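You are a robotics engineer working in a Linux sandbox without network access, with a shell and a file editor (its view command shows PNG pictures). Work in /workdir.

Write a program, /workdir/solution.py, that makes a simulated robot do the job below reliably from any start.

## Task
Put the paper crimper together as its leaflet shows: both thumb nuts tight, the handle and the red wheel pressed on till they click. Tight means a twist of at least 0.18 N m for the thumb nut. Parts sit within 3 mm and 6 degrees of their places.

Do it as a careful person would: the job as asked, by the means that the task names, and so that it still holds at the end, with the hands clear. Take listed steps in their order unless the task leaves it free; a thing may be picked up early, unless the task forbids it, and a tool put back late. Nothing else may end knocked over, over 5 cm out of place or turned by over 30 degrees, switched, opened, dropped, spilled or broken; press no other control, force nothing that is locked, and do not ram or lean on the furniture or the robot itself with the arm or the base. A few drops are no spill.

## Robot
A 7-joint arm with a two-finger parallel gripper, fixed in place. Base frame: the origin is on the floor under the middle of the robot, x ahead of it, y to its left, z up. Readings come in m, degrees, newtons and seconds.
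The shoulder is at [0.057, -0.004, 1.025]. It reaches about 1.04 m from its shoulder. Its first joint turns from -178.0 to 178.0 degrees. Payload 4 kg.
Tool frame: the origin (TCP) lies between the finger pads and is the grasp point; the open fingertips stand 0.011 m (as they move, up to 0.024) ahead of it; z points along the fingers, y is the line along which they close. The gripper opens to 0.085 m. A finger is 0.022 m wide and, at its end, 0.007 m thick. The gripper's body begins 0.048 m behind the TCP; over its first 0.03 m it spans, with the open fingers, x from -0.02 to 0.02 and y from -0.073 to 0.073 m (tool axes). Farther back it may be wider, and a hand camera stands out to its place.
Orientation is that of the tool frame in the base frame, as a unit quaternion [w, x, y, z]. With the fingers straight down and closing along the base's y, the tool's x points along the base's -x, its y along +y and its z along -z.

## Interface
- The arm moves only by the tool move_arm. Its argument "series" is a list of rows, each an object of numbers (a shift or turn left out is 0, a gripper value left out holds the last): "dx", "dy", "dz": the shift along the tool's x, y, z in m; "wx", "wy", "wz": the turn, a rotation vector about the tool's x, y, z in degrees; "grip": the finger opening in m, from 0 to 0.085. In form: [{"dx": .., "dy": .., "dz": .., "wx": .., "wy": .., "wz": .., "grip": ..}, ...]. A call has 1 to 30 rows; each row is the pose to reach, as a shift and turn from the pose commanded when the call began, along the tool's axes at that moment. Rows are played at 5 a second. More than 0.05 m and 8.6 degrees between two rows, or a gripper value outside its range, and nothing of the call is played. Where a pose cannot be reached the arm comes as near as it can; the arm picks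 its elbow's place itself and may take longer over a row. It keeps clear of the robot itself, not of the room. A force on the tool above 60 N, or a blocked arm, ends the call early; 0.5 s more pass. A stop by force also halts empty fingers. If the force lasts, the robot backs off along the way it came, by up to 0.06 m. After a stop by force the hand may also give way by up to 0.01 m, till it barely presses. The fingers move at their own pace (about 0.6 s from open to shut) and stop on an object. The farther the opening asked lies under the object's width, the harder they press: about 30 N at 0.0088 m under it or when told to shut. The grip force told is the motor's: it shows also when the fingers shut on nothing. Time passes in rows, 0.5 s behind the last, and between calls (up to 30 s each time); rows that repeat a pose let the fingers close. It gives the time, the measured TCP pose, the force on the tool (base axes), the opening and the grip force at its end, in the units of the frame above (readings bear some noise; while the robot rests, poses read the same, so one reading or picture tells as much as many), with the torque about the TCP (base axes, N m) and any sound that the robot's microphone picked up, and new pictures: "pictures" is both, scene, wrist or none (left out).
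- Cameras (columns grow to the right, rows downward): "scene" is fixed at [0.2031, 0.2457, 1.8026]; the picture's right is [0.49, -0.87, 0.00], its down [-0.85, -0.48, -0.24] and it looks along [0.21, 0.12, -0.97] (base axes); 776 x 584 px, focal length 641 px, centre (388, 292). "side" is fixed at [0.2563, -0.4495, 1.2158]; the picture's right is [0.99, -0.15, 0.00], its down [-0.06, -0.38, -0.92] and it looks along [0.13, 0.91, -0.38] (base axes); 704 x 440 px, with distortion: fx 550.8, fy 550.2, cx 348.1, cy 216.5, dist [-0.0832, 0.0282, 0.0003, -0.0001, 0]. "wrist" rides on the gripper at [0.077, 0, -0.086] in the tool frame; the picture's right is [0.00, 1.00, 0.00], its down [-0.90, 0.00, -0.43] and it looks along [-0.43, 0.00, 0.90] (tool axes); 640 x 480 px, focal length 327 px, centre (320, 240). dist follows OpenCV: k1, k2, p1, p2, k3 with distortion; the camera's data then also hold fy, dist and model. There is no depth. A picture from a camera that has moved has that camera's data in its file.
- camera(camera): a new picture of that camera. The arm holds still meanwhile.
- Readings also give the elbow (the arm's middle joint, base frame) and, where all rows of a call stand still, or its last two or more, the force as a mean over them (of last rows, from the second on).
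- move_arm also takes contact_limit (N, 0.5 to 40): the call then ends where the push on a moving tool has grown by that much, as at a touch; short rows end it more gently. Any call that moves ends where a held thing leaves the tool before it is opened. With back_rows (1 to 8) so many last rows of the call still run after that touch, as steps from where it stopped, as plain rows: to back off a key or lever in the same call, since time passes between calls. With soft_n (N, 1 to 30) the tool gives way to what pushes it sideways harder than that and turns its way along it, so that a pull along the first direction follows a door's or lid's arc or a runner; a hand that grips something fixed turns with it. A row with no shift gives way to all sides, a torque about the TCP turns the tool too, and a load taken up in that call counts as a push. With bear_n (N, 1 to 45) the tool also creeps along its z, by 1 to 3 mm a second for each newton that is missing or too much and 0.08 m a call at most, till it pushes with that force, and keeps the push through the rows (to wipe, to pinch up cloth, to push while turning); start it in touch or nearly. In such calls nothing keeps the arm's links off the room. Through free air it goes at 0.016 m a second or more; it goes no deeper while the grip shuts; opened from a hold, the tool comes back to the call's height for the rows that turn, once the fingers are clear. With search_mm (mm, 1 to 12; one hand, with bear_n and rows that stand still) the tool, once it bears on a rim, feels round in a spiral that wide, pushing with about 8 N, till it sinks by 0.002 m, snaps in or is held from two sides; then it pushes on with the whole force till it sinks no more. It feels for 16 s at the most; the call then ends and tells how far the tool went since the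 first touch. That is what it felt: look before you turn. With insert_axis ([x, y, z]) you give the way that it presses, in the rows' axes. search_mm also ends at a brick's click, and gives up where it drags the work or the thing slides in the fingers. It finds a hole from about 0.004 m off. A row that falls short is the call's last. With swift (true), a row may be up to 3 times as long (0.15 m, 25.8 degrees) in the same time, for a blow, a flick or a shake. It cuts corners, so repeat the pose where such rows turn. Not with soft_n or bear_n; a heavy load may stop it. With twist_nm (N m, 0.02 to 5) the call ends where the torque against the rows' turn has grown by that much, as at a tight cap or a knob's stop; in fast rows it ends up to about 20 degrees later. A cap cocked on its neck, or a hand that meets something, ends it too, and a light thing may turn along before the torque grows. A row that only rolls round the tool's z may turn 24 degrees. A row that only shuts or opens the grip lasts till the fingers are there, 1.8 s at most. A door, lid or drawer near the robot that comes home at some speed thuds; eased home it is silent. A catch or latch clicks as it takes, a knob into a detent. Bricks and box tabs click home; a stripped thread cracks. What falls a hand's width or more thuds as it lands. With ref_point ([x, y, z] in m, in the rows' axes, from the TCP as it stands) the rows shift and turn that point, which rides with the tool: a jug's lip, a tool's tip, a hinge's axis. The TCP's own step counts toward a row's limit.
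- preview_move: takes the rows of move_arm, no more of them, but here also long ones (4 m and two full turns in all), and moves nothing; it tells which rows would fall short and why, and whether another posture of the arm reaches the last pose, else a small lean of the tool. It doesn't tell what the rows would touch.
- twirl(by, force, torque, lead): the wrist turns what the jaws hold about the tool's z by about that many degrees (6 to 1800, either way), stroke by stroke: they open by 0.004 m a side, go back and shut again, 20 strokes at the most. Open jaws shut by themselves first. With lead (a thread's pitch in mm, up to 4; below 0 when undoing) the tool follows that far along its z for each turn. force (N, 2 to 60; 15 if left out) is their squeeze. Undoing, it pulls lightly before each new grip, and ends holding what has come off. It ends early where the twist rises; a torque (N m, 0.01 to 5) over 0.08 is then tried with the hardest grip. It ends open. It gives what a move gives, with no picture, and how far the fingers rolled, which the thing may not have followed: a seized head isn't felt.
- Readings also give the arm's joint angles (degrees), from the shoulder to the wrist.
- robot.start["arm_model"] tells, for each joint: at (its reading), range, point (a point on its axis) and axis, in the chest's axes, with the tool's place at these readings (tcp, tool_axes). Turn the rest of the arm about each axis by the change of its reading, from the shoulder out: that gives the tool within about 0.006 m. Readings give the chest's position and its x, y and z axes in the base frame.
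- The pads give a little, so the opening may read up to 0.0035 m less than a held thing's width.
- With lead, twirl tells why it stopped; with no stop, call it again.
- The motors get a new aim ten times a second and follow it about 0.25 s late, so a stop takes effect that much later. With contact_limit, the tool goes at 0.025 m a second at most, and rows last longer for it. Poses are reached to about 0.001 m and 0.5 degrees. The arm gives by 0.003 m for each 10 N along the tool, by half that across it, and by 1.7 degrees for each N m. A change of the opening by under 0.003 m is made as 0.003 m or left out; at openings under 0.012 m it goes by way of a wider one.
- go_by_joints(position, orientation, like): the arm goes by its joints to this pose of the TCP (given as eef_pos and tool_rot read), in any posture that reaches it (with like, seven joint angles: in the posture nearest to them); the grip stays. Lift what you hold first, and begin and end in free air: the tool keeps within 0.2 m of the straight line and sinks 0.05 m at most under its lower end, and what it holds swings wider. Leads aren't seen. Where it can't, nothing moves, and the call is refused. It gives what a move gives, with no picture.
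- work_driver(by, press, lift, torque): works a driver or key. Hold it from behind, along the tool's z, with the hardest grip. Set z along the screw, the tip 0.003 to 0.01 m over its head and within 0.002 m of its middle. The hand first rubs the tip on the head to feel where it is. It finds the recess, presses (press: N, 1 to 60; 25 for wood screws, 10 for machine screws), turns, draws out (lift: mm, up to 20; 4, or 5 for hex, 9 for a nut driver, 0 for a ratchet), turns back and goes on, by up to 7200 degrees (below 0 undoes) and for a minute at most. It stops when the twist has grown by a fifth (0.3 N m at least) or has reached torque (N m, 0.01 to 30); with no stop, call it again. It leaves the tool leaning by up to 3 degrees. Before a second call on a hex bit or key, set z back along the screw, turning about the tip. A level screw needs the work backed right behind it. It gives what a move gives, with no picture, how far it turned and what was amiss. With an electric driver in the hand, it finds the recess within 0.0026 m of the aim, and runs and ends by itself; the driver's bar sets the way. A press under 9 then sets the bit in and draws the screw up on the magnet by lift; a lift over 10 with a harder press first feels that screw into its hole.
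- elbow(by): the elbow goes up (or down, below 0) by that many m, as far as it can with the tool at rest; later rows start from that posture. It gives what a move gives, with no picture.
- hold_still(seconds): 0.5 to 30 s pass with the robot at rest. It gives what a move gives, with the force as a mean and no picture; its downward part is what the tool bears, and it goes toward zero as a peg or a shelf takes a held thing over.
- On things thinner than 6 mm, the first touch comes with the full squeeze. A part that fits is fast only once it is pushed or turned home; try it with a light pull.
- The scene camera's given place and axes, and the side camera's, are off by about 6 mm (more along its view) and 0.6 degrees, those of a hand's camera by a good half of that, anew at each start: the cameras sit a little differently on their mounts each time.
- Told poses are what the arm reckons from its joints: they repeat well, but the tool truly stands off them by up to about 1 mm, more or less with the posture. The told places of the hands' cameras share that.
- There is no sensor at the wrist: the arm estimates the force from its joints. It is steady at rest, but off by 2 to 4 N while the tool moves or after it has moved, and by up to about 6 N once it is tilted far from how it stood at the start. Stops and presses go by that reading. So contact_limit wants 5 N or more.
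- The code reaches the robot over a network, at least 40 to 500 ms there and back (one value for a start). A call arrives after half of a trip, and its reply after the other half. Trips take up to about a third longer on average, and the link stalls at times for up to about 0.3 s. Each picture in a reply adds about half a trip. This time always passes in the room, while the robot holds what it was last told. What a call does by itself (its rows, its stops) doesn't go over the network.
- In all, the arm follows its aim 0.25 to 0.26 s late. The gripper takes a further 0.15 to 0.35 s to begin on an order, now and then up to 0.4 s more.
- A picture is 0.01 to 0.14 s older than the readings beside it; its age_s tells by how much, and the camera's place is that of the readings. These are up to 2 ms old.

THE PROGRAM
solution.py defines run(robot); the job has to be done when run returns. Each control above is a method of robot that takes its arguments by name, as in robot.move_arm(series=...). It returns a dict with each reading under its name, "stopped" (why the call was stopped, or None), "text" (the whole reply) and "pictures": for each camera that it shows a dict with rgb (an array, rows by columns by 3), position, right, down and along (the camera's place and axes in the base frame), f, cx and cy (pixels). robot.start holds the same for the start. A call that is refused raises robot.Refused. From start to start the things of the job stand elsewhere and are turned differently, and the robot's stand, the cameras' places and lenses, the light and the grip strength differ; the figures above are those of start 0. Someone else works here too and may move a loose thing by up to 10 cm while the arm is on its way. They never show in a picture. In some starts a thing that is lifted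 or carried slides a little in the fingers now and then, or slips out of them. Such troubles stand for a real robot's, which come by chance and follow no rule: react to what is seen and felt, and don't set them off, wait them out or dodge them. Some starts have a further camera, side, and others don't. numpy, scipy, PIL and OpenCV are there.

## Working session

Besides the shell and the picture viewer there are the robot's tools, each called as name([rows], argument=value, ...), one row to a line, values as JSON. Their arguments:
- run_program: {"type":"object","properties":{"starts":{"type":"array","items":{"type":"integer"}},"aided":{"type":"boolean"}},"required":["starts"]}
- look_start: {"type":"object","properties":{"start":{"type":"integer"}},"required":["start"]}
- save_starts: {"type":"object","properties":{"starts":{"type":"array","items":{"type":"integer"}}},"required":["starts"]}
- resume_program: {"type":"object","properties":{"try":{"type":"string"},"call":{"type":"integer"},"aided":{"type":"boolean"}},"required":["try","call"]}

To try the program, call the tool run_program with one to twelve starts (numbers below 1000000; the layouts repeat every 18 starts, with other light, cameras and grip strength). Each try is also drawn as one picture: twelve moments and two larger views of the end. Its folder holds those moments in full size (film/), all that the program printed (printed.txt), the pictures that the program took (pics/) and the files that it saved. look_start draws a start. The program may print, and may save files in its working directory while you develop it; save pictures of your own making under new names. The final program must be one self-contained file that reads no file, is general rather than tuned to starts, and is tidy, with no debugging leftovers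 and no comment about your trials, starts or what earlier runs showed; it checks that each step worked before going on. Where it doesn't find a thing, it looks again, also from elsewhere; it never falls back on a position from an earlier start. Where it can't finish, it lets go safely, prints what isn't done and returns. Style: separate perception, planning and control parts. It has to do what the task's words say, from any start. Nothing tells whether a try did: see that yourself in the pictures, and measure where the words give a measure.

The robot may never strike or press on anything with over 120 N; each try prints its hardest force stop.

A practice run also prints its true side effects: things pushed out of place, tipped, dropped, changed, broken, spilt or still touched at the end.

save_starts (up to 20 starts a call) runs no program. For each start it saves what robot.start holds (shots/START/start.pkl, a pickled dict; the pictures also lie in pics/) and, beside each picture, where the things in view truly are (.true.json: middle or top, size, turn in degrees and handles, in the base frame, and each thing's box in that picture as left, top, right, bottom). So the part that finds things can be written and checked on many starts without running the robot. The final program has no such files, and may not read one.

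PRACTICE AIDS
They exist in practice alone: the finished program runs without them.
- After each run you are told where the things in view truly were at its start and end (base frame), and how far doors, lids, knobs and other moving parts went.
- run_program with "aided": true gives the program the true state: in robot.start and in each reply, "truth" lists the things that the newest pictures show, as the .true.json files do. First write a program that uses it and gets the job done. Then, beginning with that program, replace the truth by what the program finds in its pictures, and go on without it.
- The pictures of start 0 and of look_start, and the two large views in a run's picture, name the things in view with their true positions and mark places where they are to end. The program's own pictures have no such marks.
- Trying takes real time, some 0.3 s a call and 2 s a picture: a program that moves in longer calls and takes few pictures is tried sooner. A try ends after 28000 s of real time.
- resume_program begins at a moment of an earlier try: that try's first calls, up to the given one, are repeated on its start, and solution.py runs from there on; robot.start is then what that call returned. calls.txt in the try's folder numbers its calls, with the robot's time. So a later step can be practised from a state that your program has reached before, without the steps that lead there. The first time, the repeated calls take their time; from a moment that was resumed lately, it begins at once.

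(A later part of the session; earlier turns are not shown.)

run_program(starts=[512,513,514,515,516,517,518,519,520,521,522,523], aided=false)

```text
start 512: the program ran to its end; ended at 1128 s after 215 calls; force stops 0; side effects: none; picture: runs/032_start512/film.png
truly, at the start (base frame, m): fluted roller middle [0.098, 0.699, 0.762], turned -126.0 degrees; rubber roller middle [0.144, 0.753, 0.762], turned -119.0 degrees; bridge plate middle [0.027, 0.635, 0.76], turned -48.0 degrees; feed table middle [0.517, 0.392, 0.753], turned -42.0 degrees; bearing block middle [0.364, 0.274, 0.754], turned 33.0 degrees; bearing block middle [0.29, 0.382, 0.75], turned 140.0 degrees; feed table middle [0.453, 0.345, 0.753], turned -19.0 degrees; bearing block middle [0.426, 0.272, 0.754], turned -42.0 degrees; bearing block middle [0.388, 0.23, 0.754], turned -42.0 degrees; thumb nut middle [0.589, 0.21, 0.752], turned -153.0 degrees; thumb nut middle [0.44, 0.163, 0.752], turned 3.0 degrees; carrying handle middle [0.507, 0.183, 0.751], turned -43.0 degrees; turning wheel middle [0.553, 0.271, 0.757], turned -66.0 degrees; fittings tray middle [0.493, 0.279, 0.746], turned -42.0 degrees; crimper frame middle [0.304, 0.53, 0.804], turned -45.0 degrees
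truly, at the end (base frame, m): fluted roller middle [0.311, 0.523, 0.782], turned -135.0 degrees; rubber roller middle [0.304, 0.53, 0.818], turned -135.0 degrees; bridge plate middle [0.305, 0.53, 0.856], turned -45.0 degrees; feed table middle [0.271, 0.497, 0.803], turned -44.0 degrees; bearing block middle [0.251, 0.583, 0.8], turned -45.0 degrees; bearing block middle [0.356, 0.478, 0.836], turned -45.0 degrees; feed table middle [0.337, 0.564, 0.803], turned -45.0 degrees; bearing block middle [0.251, 0.583, 0.836], turned -45.0 degrees; bearing block middle [0.357, 0.478, 0.8], turned -44.0 degrees; thumb nut middle [0.369, 0.491, 0.863], turned -82.0 degrees; thumb nut middle [0.239, 0.57, 0.863], turned 5.0 degrees; carrying handle middle [0.305, 0.53, 0.873], turned -45.0 degrees; turning wheel middle [0.374, 0.461, 0.782], turned 45.0 degrees; crimper frame middle [0.304, 0.53, 0.804], turned -45.0 degrees; crimper leaflet middle [0.447, 0.725, 0.873], turned -49.0 degrees; roller tray middle [0.08, 0.682, 0.751], turned -48.0 degrees
fluted roller: it doesn't go in
The crimper is put together.

start 513: the program ran to its end; ended at 1000 s after 202 calls; force stops 0; side effects: none; picture: runs/032_start513/film.png
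truly, at the start (base frame, m): fluted roller middle [0.261, 0.682, 0.762], turned -107.0 degrees; rubber roller middle [0.286, 0.748, 0.762], turned -100.0 degrees; bridge plate middle [0.215, 0.598, 0.76], turned -29.0 degrees; feed table middle [0.694, 0.366, 0.753], turned -45.0 degrees; bearing block middle [0.476, 0.312, 0.75], turned -22.0 degrees; bearing block middle [0.518, 0.25, 0.754], turned -45.0 degrees; feed table middle [0.639, 0.311, 0.753], turned -45.0 degrees; bearing block middle [0.629, 0.241, 0.754], turned 63.0 degrees; bearing block middle [0.557, 0.211, 0.754], turned -45.0 degrees; thumb nut middle [0.608, 0.17, 0.752], turned -45.0 degrees; thumb nut middle [0.665, 0.097, 0.752], turned 124.0 degrees; carrying handle middle [0.683, 0.165, 0.751], turned -17.0 degrees; turning wheel middle [0.728, 0.214, 0.757], turned -39.0 degrees; fittings tray middle [0.665, 0.255, 0.746], turned -45.0 degrees
truly, at the end (base frame, m): fluted roller middle [0.488, 0.488, 0.782], turned 45.0 degrees; rubber roller middle [0.48, 0.496, 0.818], turned -135.0 degrees; bridge plate middle [0.481, 0.495, 0.856], turned -45.0 degrees; feed table middle [0.448, 0.462, 0.803], turned -45.0 degrees; bearing block middle [0.533, 0.443, 0.836], turned 135.0 degrees; bearing block middle [0.428, 0.548, 0.8], turned -45.0 degrees; feed table middle [0.514, 0.529, 0.803], turned -45.0 degrees; bearing block middle [0.428, 0.548, 0.836], turned 135.0 degrees; bearing block middle [0.533, 0.443, 0.8], turned -45.0 degrees; thumb nut middle [0.416, 0.535, 0.863], turned -49.0 degrees; thumb nut middle [0.546, 0.455, 0.863], turned -172.0 degrees; carrying handle middle [0.481, 0.495, 0.873], turned 135.0 degrees; turning wheel middle [0.55, 0.426, 0.782], turned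 -135.0 degrees; crimper frame middle [0.481, 0.495, 0.804], turned -45.0 degrees; crimper leaflet middle [0.589, 0.746, 0.873], turned -50.0 degrees; roller tray middle [0.249, 0.659, 0.751], turned -29.0 degrees
red wheel: it doesn't go in
The crimper is put together.

start 514: the program ran to its end; ended at 943 s after 175 calls; force stops 0; side effects: none; picture: runs/032_start514/film.png
truly, at the start (base frame, m): fluted roller middle [0.179, 0.631, 0.762], turned -172.0 degrees; rubber roller middle [0.229, 0.682, 0.762], turned -167.0 degrees; bridge plate middle [0.15, 0.515, 0.76], turned -27.0 degrees; feed table middle [0.589, 0.332, 0.753], turned -50.0 degrees; bearing block middle [0.448, 0.267, 0.754], turned -50.0 degrees; bearing block middle [0.332, 0.28, 0.75], turned 99.0 degrees; feed table middle [0.53, 0.282, 0.753], turned -50.0 degrees; bearing block middle [0.495, 0.238, 0.754], turned -28.0 degrees; bearing block middle [0.46, 0.202, 0.754], turned 5.0 degrees; thumb nut middle [0.487, 0.144, 0.752], turned -50.0 degrees; thumb nut middle [0.558, 0.071, 0.752], turned -14.0 degrees; carrying handle middle [0.545, 0.174, 0.751], turned -137.0 degrees; turning wheel middle [0.645, 0.205, 0.757], turned -50.0 degrees; roller tray middle [0.16, 0.616, 0.751], turned -53.0 degrees; crimper frame middle [0.375, 0.46, 0.804], turned -45.0 degrees
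truly, at the end (base frame, m): fluted roller middle [0.382, 0.453, 0.782], turned -135.0 degrees; rubber roller middle [0.375, 0.46, 0.818], turned -135.0 degrees; bridge plate middle [0.375, 0.459, 0.856], turned -45.0 degrees; feed table middle [0.342, 0.427, 0.803], turned -45.0 degrees; bearing block middle [0.323, 0.512, 0.8], turned -45.0 degrees; bearing block middle [0.427, 0.408, 0.8], turned 135.0 degrees; feed table middle [0.408, 0.493, 0.803], turned -45.0 degrees; bearing block middle [0.322, 0.512, 0.836], turned -45.0 degrees; bearing block middle [0.427, 0.408, 0.836], turned -45.0 degrees; thumb nut middle [0.31, 0.499, 0.863], turned -42.0 degrees; thumb nut middle [0.44, 0.42, 0.863], turned 51.0 degrees; carrying handle middle [0.375, 0.459, 0.873], turned -45.0 degrees; turning wheel middle [0.445, 0.39, 0.782], turned 45.0 degrees; crimper frame middle [0.375, 0.46, 0.804], turned -45.0 degrees; crimper leaflet middle [0.538, 0.632, 0.873], turned -48.0 degrees; roller tray middle [0.16, 0.616, 0.751], turned -53.0 degrees
front feed table: it isn't between the fingers
The crimper is put together.

start 515: the program ran to its end; ended at 1066 s after 221 calls; force stops 0; side effects: none; picture: runs/032_start515/film.png
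truly, at the start (base frame, m): fluted roller middle [0.283, 0.677, 0.762], turned -135.0 degrees; rubber roller middle [0.336, 0.723, 0.762], turned -128.0 degrees; bridge plate middle [0.203, 0.625, 0.76], turned -57.0 degrees; feed table middle [0.689, 0.365, 0.753], turned -48.0 degrees; bearing block middle [0.52, 0.28, 0.754], turned 67.0 degrees; bearing block middle [0.473, 0.334, 0.75], turned 110.0 degrees; feed table middle [0.631, 0.313, 0.753], turned -48.0 degrees; bearing block middle [0.587, 0.255, 0.754], turned -48.0 degrees; bearing block middle [0.529, 0.213, 0.754], turned -82.0 degrees; thumb nut middle [0.584, 0.145, 0.752], turned 53.0 degrees; thumb nut middle [0.659, 0.094, 0.752], turned -53.0 degrees; carrying handle middle [0.668, 0.202, 0.751], turned 55.0 degrees; turning wheel middle [0.749, 0.24, 0.757], turned -48.0 degrees; fittings tray middle [0.654, 0.255, 0.746], turned -48.0 degrees
truly, at the end (base frame, m): fluted roller middle [0.487, 0.488, 0.782], turned -135.0 degrees; rubber roller middle [0.481, 0.496, 0.818], turned -135.0 degrees; bridge plate middle [0.481, 0.495, 0.856], turned -45.0 degrees; feed table middle [0.448, 0.462, 0.803], turned -45.0 degrees; bearing block middle [0.428, 0.547, 0.8], turned 135.0 degrees; bearing block middle [0.533, 0.443, 0.8], turned 135.0 degrees; feed table middle [0.514, 0.529, 0.803], turned -45.0 degrees; bearing block middle [0.533, 0.443, 0.836], turned -45.0 degrees; bearing block middle [0.428, 0.548, 0.836], turned -45.0 degrees; thumb nut middle [0.416, 0.535, 0.863], turned 73.0 degrees; thumb nut middle [0.546, 0.455, 0.863], turned -48.0 degrees; carrying handle middle [0.481, 0.495, 0.873], turned 135.0 degrees; turning wheel middle [0.55, 0.426, 0.782], turned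 -135.0 degrees; crimper frame middle [0.481, 0.495, 0.804], turned -45.0 degrees; crimper leaflet middle [0.614, 0.72, 0.873], turned -43.0 degrees; roller tray middle [0.261, 0.663, 0.751], turned -57.0 degrees
fluted roller: it doesn't go in
carrying handle: the carrying handle left the fingers
The crimper is put together.

start 516: the program ran to its end; ended at 826 s after 170 calls; force stops 0; side effects: none; picture: runs/032_start516/film.png
truly, at the start (base frame, m): fluted roller middle [0.311, 0.648, 0.762], turned -166.0 degrees; rubber roller middle [0.355, 0.703, 0.762], turned -159.0 degrees; bridge plate middle [0.275, 0.525, 0.76], turned -61.0 degrees; feed table middle [0.731, 0.333, 0.753], turned -44.0 degrees; bearing block middle [0.476, 0.302, 0.75], turned 172.0 degrees; bearing block middle [0.558, 0.212, 0.754], turned -44.0 degrees; feed table middle [0.677, 0.276, 0.753], turned -44.0 degrees; bearing block middle [0.637, 0.215, 0.754], turned -44.0 degrees; bearing block middle [0.598, 0.174, 0.754], turned -44.0 degrees; thumb nut middle [0.656, 0.119, 0.752], turned -114.0 degrees; thumb nut middle [0.732, 0.071, 0.752], turned -33.0 degrees; carrying handle middle [0.767, 0.175, 0.751], turned -43.0 degrees; turning wheel middle [0.719, 0.148, 0.757], turned 19.0 degrees; crimper frame middle [0.516, 0.46, 0.804], turned -45.0 degrees
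truly, at the end (base frame, m): fluted roller middle [0.523, 0.453, 0.782], turned 45.0 degrees; rubber roller middle [0.516, 0.46, 0.818], turned -135.0 degrees; bridge plate middle [0.517, 0.46, 0.856], turned -45.0 degrees; feed table middle [0.483, 0.426, 0.803], turned -45.0 degrees; bearing block middle [0.464, 0.512, 0.8], turned 135.0 degrees; bearing block middle [0.568, 0.408, 0.8], turned -45.0 degrees; feed table middle [0.549, 0.493, 0.803], turned -45.0 degrees; bearing block middle [0.464, 0.512, 0.836], turned -45.0 degrees; bearing block middle [0.568, 0.407, 0.836], turned -45.0 degrees; thumb nut middle [0.451, 0.499, 0.863], turned -114.0 degrees; thumb nut middle [0.581, 0.42, 0.863], turned -26.0 degrees; carrying handle middle [0.517, 0.46, 0.873], turned 135.0 degrees; turning wheel middle [0.586, 0.39, 0.782], turned -135.0 degrees; crimper frame middle [0.516, 0.46, 0.804], turned -45.0 degrees; crimper leaflet middle [0.687, 0.654, 0.873], turned -48.0 degrees; roller tray middle [0.292, 0.631, 0.751], turned -47.0 degrees
The crimper is put together.

start 517: the program ran to its end; ended at 803 s after 159 calls; force stops 0; side effects: none; picture: runs/032_start517/film.png
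truly, at the start (base frame, m): fluted roller middle [0.175, 0.644, 0.762], turned -125.0 degrees; rubber roller middle [0.22, 0.699, 0.762], turned -119.0 degrees; bridge plate middle [0.105, 0.58, 0.76], turned -48.0 degrees; feed table middle [0.573, 0.322, 0.753], turned 132.0 degrees; bearing block middle [0.406, 0.293, 0.75], turned 177.0 degrees; bearing block middle [0.358, 0.268, 0.75], turned -76.0 degrees; feed table middle [0.524, 0.25, 0.753], turned -41.0 degrees; bearing block middle [0.507, 0.165, 0.754], turned -54.0 degrees; bearing block middle [0.45, 0.144, 0.754], turned -41.0 degrees; thumb nut middle [0.532, 0.088, 0.752], turned 15.0 degrees; thumb nut middle [0.565, 0.031, 0.752], turned 159.0 degrees; carrying handle middle [0.58, 0.134, 0.762], turned -41.0 degrees; turning wheel middle [0.617, 0.187, 0.757], turned 60.0 degrees; roller tray middle [0.156, 0.628, 0.751], turned -48.0 degrees; crimper frame middle [0.375, 0.46, 0.804], turned -45.0 degrees; crimper leaflet middle [0.5, 0.68, 0.873], turned -50.0 degrees
truly, at the end (base frame, m): fluted roller middle [0.382, 0.452, 0.782], turned -135.0 degrees; rubber roller middle [0.375, 0.46, 0.818], turned -135.0 degrees; bridge plate middle [0.376, 0.46, 0.856], turned -45.0 degrees; feed table middle [0.342, 0.426, 0.803], turned 135.0 degrees; bearing block middle [0.426, 0.407, 0.836], turned -45.0 degrees; bearing block middle [0.322, 0.512, 0.8], turned -44.0 degrees; feed table middle [0.409, 0.493, 0.803], turned -45.0 degrees; bearing block middle [0.427, 0.407, 0.8], turned -45.0 degrees; bearing block middle [0.323, 0.512, 0.836], turned -45.0 degrees; thumb nut middle [0.31, 0.499, 0.863], turned 41.0 degrees; thumb nut middle [0.44, 0.42, 0.863], turned 179.0 degrees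; carrying handle middle [0.376, 0.46, 0.873], turned -45.0 degrees; turning wheel middle [0.445, 0.39, 0.782], turned -135.0 degrees; crimper frame middle [0.375, 0.46, 0.804], turned -45.0 degrees; crimper leaflet middle [0.5, 0.68, 0.873], turned -50.0 degrees; roller tray middle [0.156, 0.628, 0.751], turned -48.0 degrees
The crimper is put together.

start 518: the program ran to its end; ended at 1068 s after 192 calls; force stops 0; side effects: none; picture: runs/032_start518/film.png
truly, at the start (base frame, m): fluted roller middle [0.171, 0.695, 0.762], turned -116.0 degrees; rubber roller middle [0.212, 0.753, 0.762], turned -110.0 degrees; bridge plate middle [0.106, 0.653, 0.76], turned -35.0 degrees; feed table middle [0.588, 0.402, 0.753], turned -45.0 degrees; bearing block middle [0.454, 0.351, 0.754], turned -7.0 degrees; bearing block middle [0.366, 0.358, 0.75], turned 11.0 degrees; feed table middle [0.533, 0.346, 0.753], turned -45.0 degrees; bearing block middle [0.491, 0.286, 0.754], turned -45.0 degrees; bearing block middle [0.451, 0.246, 0.754], turned -45.0 degrees; thumb nut middle [0.583, 0.153, 0.752], turned 157.0 degrees; thumb nut middle [0.548, 0.119, 0.752], turned -35.0 degrees; carrying handle middle [0.612, 0.219, 0.751], turned 89.0 degrees; turning wheel middle [0.654, 0.279, 0.757], turned -45.0 degrees; crimper frame middle [0.375, 0.53, 0.804], turned -45.0 degrees
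truly, at the end (base frame, m): fluted roller middle [0.382, 0.524, 0.782], turned 45.0 degrees; rubber roller middle [0.375, 0.531, 0.818], turned -135.0 degrees; bridge plate middle [0.375, 0.53, 0.856], turned -45.0 degrees; feed table middle [0.341, 0.497, 0.803], turned -45.0 degrees; bearing block middle [0.427, 0.478, 0.836], turned 135.0 degrees; bearing block middle [0.323, 0.583, 0.8], turned -45.0 degrees; feed table middle [0.408, 0.563, 0.803], turned -45.0 degrees; bearing block middle [0.427, 0.478, 0.8], turned -45.0 degrees; bearing block middle [0.323, 0.582, 0.836], turned -45.0 degrees; thumb nut middle [0.31, 0.57, 0.863], turned -124.0 degrees; thumb nut middle [0.44, 0.491, 0.863], turned -32.0 degrees; carrying handle middle [0.375, 0.53, 0.873], turned -45.0 degrees; turning wheel middle [0.444, 0.461, 0.782], turned -135.0 degrees; crimper frame middle [0.375, 0.53, 0.804], turned -45.0 degrees; crimper leaflet middle [0.472, 0.741, 0.873], turned -46.0 degrees; roller tray middle [0.153, 0.677, 0.751], turned -44.0 degrees
carrying handle: it isn't where it was
carrying handle: the carrying handle left the fingers
The crimper is put together.

start 519: the program ran to its end; ended at 796 s after 154 calls; force stops 0; side effects: none; picture: runs/032_start519/film.png
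truly, at the start (base frame, m): fluted roller middle [0.103, 0.655, 0.762], turned -133.0 degrees; rubber roller middle [0.144, 0.712, 0.762], turned -126.0 degrees; bridge plate middle [0.052, 0.577, 0.76], turned 119.0 degrees; feed table middle [0.534, 0.317, 0.753], turned -45.0 degrees; bearing block middle [0.384, 0.253, 0.754], turned 1.0 degrees; bearing block middle [0.357, 0.314, 0.75], turned 28.0 degrees; feed table middle [0.479, 0.262, 0.753], turned -45.0 degrees; bearing block middle [0.437, 0.201, 0.754], turned -45.0 degrees; bearing block middle [0.397, 0.161, 0.754], turned -45.0 degrees; thumb nut middle [0.448, 0.12, 0.752], turned -45.0 degrees; thumb nut middle [0.495, 0.073, 0.752], turned -45.0 degrees; carrying handle middle [0.526, 0.141, 0.762], turned -45.0 degrees; turning wheel middle [0.562, 0.177, 0.757], turned 25.0 degrees; fittings tray middle [0.504, 0.205, 0.746], turned -45.0 degrees; crimper frame middle [0.304, 0.46, 0.804], turned -45.0 degrees; crimper leaflet middle [0.444, 0.681, 0.873], turned -40.0 degrees
truly, at the end (base frame, m): fluted roller middle [0.311, 0.452, 0.782], turned -135.0 degrees; rubber roller middle [0.304, 0.46, 0.818], turned -135.0 degrees; bridge plate middle [0.305, 0.46, 0.856], turned 135.0 degrees; feed table middle [0.271, 0.427, 0.803], turned 135.0 degrees; bearing block middle [0.357, 0.408, 0.836], turned -45.0 degrees; bearing block middle [0.251, 0.512, 0.8], turned 134.0 degrees; feed table middle [0.337, 0.493, 0.803], turned -45.0 degrees; bearing block middle [0.356, 0.407, 0.8], turned -46.0 degrees; bearing block middle [0.252, 0.513, 0.836], turned -45.0 degrees; thumb nut middle [0.239, 0.499, 0.863], turned -12.0 degrees; thumb nut middle [0.369, 0.42, 0.863], turned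 -28.0 degrees; carrying handle middle [0.305, 0.46, 0.873], turned -45.0 degrees; turning wheel middle [0.374, 0.39, 0.782], turned -135.0 degrees; crimper frame middle [0.304, 0.46, 0.804], turned -45.0 degrees; crimper leaflet middle [0.444, 0.681, 0.873], turned -40.0 degrees; roller tray middle [0.085, 0.637, 0.751], turned -44.0 degrees
The crimper is put together.

start 520: the program ran to its end; ended at 1027 s after 187 calls; force stops 0; side effects: none; picture: runs/032_start520/film.png
truly, at the start (base frame, m): fluted roller middle [0.081, 0.639, 0.762], turned -130.0 degrees; rubber roller middle [0.131, 0.689, 0.762], turned -124.0 degrees; bridge plate middle [0.006, 0.581, 0.76], turned -53.0 degrees; feed table middle [0.52, 0.317, 0.753], turned -41.0 degrees; bearing block middle [0.252, 0.342, 0.75], turned -143.0 degrees; bearing block middle [0.275, 0.304, 0.75], turned 117.0 degrees; feed table middle [0.468, 0.258, 0.753], turned -41.0 degrees; bearing block middle [0.48, 0.134, 0.754], turned -125.0 degrees; bearing block middle [0.411, 0.152, 0.754], turned 65.0 degrees; thumb nut middle [0.442, 0.087, 0.752], turned 117.0 degrees; thumb nut middle [0.524, 0.053, 0.752], turned -174.0 degrees; carrying handle middle [0.522, 0.141, 0.762], turned -41.0 degrees; turning wheel middle [0.573, 0.199, 0.757], turned -68.0 degrees; crimper frame middle [0.304, 0.46, 0.804], turned -45.0 degrees; roller tray middle [0.061, 0.624, 0.751], turned -53.0 degrees; crimper leaflet middle [0.46, 0.62, 0.873], turned -46.0 degrees
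truly, at the end (base frame, m): fluted roller middle [0.311, 0.453, 0.782], turned -135.0 degrees; rubber roller middle [0.304, 0.46, 0.818], turned -135.0 degrees; bridge plate middle [0.304, 0.459, 0.856], turned -45.0 degrees; feed table middle [0.271, 0.427, 0.803], turned 135.0 degrees; bearing block middle [0.356, 0.407, 0.8], turned 135.0 degrees; bearing block middle [0.252, 0.512, 0.836], turned 135.0 degrees; feed table middle [0.337, 0.493, 0.803], turned -45.0 degrees; bearing block middle [0.356, 0.408, 0.836], turned 135.0 degrees; bearing block middle [0.252, 0.512, 0.8], turned 135.0 degrees; thumb nut middle [0.369, 0.42, 0.863], turned 87.0 degrees; thumb nut middle [0.239, 0.499, 0.863], turned -90.0 degrees; carrying handle middle [0.304, 0.459, 0.873], turned -45.0 degrees; turning wheel middle [0.373, 0.39, 0.782], turned 45.0 degrees; crimper frame middle [0.304, 0.46, 0.804], turned -45.0 degrees; crimper leaflet middle [0.46, 0.62, 0.873], turned -46.0 degrees; roller tray middle [0.062, 0.624, 0.751], turned -53.0 degrees
upper right bearing block: the bearing block left the fingers
The crimper is put together.

start 521: the program ran to its end; ended at 961 s after 193 calls; force stops 0; side effects: none; picture: runs/032_start521/film.png
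truly, at the start (base frame, m): fluted roller middle [0.185, 0.538, 0.762], turned -105.0 degrees; rubber roller middle [0.22, 0.599, 0.762], turned -97.0 degrees; bridge plate middle [0.1, 0.445, 0.76], turned 166.0 degrees; feed table middle [0.626, 0.214, 0.753], turned -48.0 degrees; bearing block middle [0.503, 0.118, 0.754], turned -60.0 degrees; bearing block middle [0.383, 0.181, 0.75], turned -23.0 degrees; feed table middle [0.568, 0.162, 0.753], turned -48.0 degrees; bearing block middle [0.65, 0.124, 0.754], turned -39.0 degrees; bearing block middle [0.637, -0.009, 0.754], turned -128.0 degrees; thumb nut middle [0.519, 0.037, 0.752], turned 31.0 degrees; thumb nut middle [0.574, -0.027, 0.752], turned -48.0 degrees; carrying handle middle [0.614, 0.048, 0.751], turned 66.0 degrees; turning wheel middle [0.685, 0.089, 0.757], turned -48.0 degrees; fittings tray middle [0.591, 0.104, 0.746], turned -48.0 degrees; crimper frame middle [0.41, 0.354, 0.804], turned -45.0 degrees
truly, at the end (base frame, m): fluted roller middle [0.417, 0.346, 0.782], turned -135.0 degrees; rubber roller middle [0.41, 0.354, 0.818], turned -135.0 degrees; bridge plate middle [0.41, 0.353, 0.856], turned 136.0 degrees; feed table middle [0.377, 0.32, 0.803], turned 135.0 degrees; bearing block middle [0.357, 0.406, 0.8], turned -45.0 degrees; bearing block middle [0.358, 0.406, 0.836], turned -45.0 degrees; feed table middle [0.443, 0.387, 0.803], turned -44.0 degrees; bearing block middle [0.462, 0.302, 0.836], turned 136.0 degrees; bearing block middle [0.462, 0.301, 0.8], turned -45.0 degrees; thumb nut middle [0.345, 0.393, 0.863], turned 55.0 degrees; thumb nut middle [0.475, 0.314, 0.863], turned -45.0 degrees; carrying handle middle [0.41, 0.353, 0.873], turned -45.0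 degrees; turning wheel middle [0.48, 0.284, 0.782], turned -135.0 degrees; crimper frame middle [0.41, 0.354, 0.804], turned -45.0 degrees; crimper leaflet middle [0.53, 0.578, 0.873], turned -41.0 degrees; roller tray middle [0.169, 0.519, 0.751], turned -38.0 degrees
upper left bearing block: it isn't between the fingers
The crimper is put together.

start 522: the program ran to its end; ended at 1337 s after 243 calls; force stops 0; side effects: none; picture: runs/032_start522/film.png
truly, at the start (base frame, m): fluted roller middle [0.203, 0.676, 0.762], turned -156.0 degrees; rubber roller middle [0.249, 0.729, 0.762], turned -150.0 degrees; bridge plate middle [0.188, 0.588, 0.76], turned -46.0 degrees; feed table middle [0.618, 0.383, 0.753], turned -47.0 degrees; bearing block middle [0.489, 0.264, 0.754], turned -146.0 degrees; bearing block middle [0.399, 0.325, 0.75], turned 156.0 degrees; feed table middle [0.569, 0.311, 0.753], turned -45.0 degrees; bearing block middle [0.554, 0.249, 0.754], turned 141.0 degrees; bearing block middle [0.479, 0.214, 0.754], turned 128.0 degrees; thumb nut middle [0.537, 0.17, 0.752], turned -45.0 degrees; thumb nut middle [0.565, 0.105, 0.752], turned -174.0 degrees; carrying handle middle [0.615, 0.191, 0.762], turned -45.0 degrees; turning wheel middle [0.675, 0.241, 0.757], turned -25.0 degrees; crimper frame middle [0.41, 0.495, 0.804], turned -45.0 degrees; fittings tray middle [0.594, 0.255, 0.746], turned -45.0 degrees
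truly, at the end (base frame, m): fluted roller middle [0.417, 0.488, 0.782], turned -135.0 degrees; rubber roller middle [0.41, 0.495, 0.818], turned -135.0 degrees; bridge plate middle [0.41, 0.495, 0.856], turned -45.0 degrees; feed table middle [0.377, 0.462, 0.803], turned -45.0 degrees; bearing block middle [0.358, 0.548, 0.8], turned -45.0 degrees; bearing block middle [0.358, 0.547, 0.836], turned -45.0 degrees; feed table middle [0.444, 0.529, 0.803], turned -45.0 degrees; bearing block middle [0.463, 0.443, 0.836], turned -45.0 degrees; bearing block middle [0.463, 0.443, 0.8], turned 135.0 degrees; thumb nut middle [0.345, 0.535, 0.863], turned -36.0 degrees; thumb nut middle [0.475, 0.455, 0.863], turned -166.0 degrees; carrying handle middle [0.41, 0.495, 0.873], turned -45.0 degrees; turning wheel middle [0.479, 0.425, 0.782], turned 45.0 degrees; crimper frame middle [0.41, 0.495, 0.804], turned -45.0 degrees; crimper leaflet middle [0.544, 0.707, 0.873], turned -50.0 degrees; roller tray middle [0.184, 0.659, 0.751], turned -49.0 degrees
front feed table: the feed table left the fingers
lower right bearing block: the bearing block left the fingers
lower right bearing block: the bearing block left the fingers
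lower right bearing block: the bearing block left the fingers
upper right bearing block: it can't be gripped
The crimper is put together.

start 523: the program ran to its end; ended at 874 s after 178 calls; force stops 0; side effects: none; picture: runs/032_start523/film.png
truly, at the start (base frame, m): fluted roller middle [0.162, 0.658, 0.762], turned -114.0 degrees; rubber roller middle [0.195, 0.72, 0.762], turned -107.0 degrees; bridge plate middle [0.106, 0.581, 0.76], turned -36.0 degrees; feed table middle [0.588, 0.331, 0.753], turned -45.0 degrees; bearing block middle [0.356, 0.326, 0.75], turned 143.0 degrees; bearing block middle [0.391, 0.277, 0.75], turned 57.0 degrees; feed table middle [0.533, 0.276, 0.753], turned -45.0 degrees; bearing block middle [0.517, 0.211, 0.754], turned 180.0 degrees; bearing block middle [0.451, 0.175, 0.754], turned -45.0 degrees; thumb nut middle [0.496, 0.164, 0.752], turned -155.0 degrees; thumb nut middle [0.524, 0.086, 0.752], turned -126.0 degrees; carrying handle middle [0.588, 0.136, 0.751], turned 21.0 degrees; turning wheel middle [0.636, 0.221, 0.757], turned 116.0 degrees; roller tray middle [0.147, 0.637, 0.751], turned -36.0 degrees; crimper frame middle [0.375, 0.46, 0.804], turned -45.0 degrees
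truly, at the end (base frame, m): fluted roller middle [0.382, 0.452, 0.782], turned -135.0 degrees; rubber roller middle [0.375, 0.46, 0.818], turned -135.0 degrees; bridge plate middle [0.375, 0.46, 0.856], turned -45.0 degrees; feed table middle [0.342, 0.426, 0.803], turned -45.0 degrees; bearing block middle [0.427, 0.408, 0.836], turned 135.0 degrees; bearing block middle [0.322, 0.512, 0.8], turned 135.0 degrees; feed table middle [0.408, 0.493, 0.803], turned -45.0 degrees; bearing block middle [0.427, 0.408, 0.8], turned 135.0 degrees; bearing block middle [0.322, 0.512, 0.836], turned -45.0 degrees; thumb nut middle [0.31, 0.499, 0.863], turned 152.0 degrees; thumb nut middle [0.44, 0.42, 0.863], turned -153.0 degrees; carrying handle middle [0.375, 0.46, 0.873], turned -45.0 degrees; turning wheel middle [0.445, 0.39, 0.782], turned -135.0 degrees; crimper frame middle [0.375, 0.46, 0.804], turned -45.0 degrees; crimper leaflet middle [0.536, 0.651, 0.873], turned -40.0 degrees; roller tray middle [0.147, 0.637, 0.751], turned -36.0 degrees
The crimper is put together.
```

```bash
cd /workdir && cmp solution.py p_run31/solution_final.py && echo same && wc -l solution.py && ls runs | tail -20 && ls runs/032_start522
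```

```text
same
2105 solution.py
031_start340
031_start341
031_start342
031_start343
031_start344
031_start345
031_start346
031_start347
032_start512
032_start513
032_start514
032_start515
032_start516
032_start517
032_start518
032_start519
032_start520
032_start521
032_start522
032_start523
calls.txt
film
film.png
pics
printed.txt
solution.py
```

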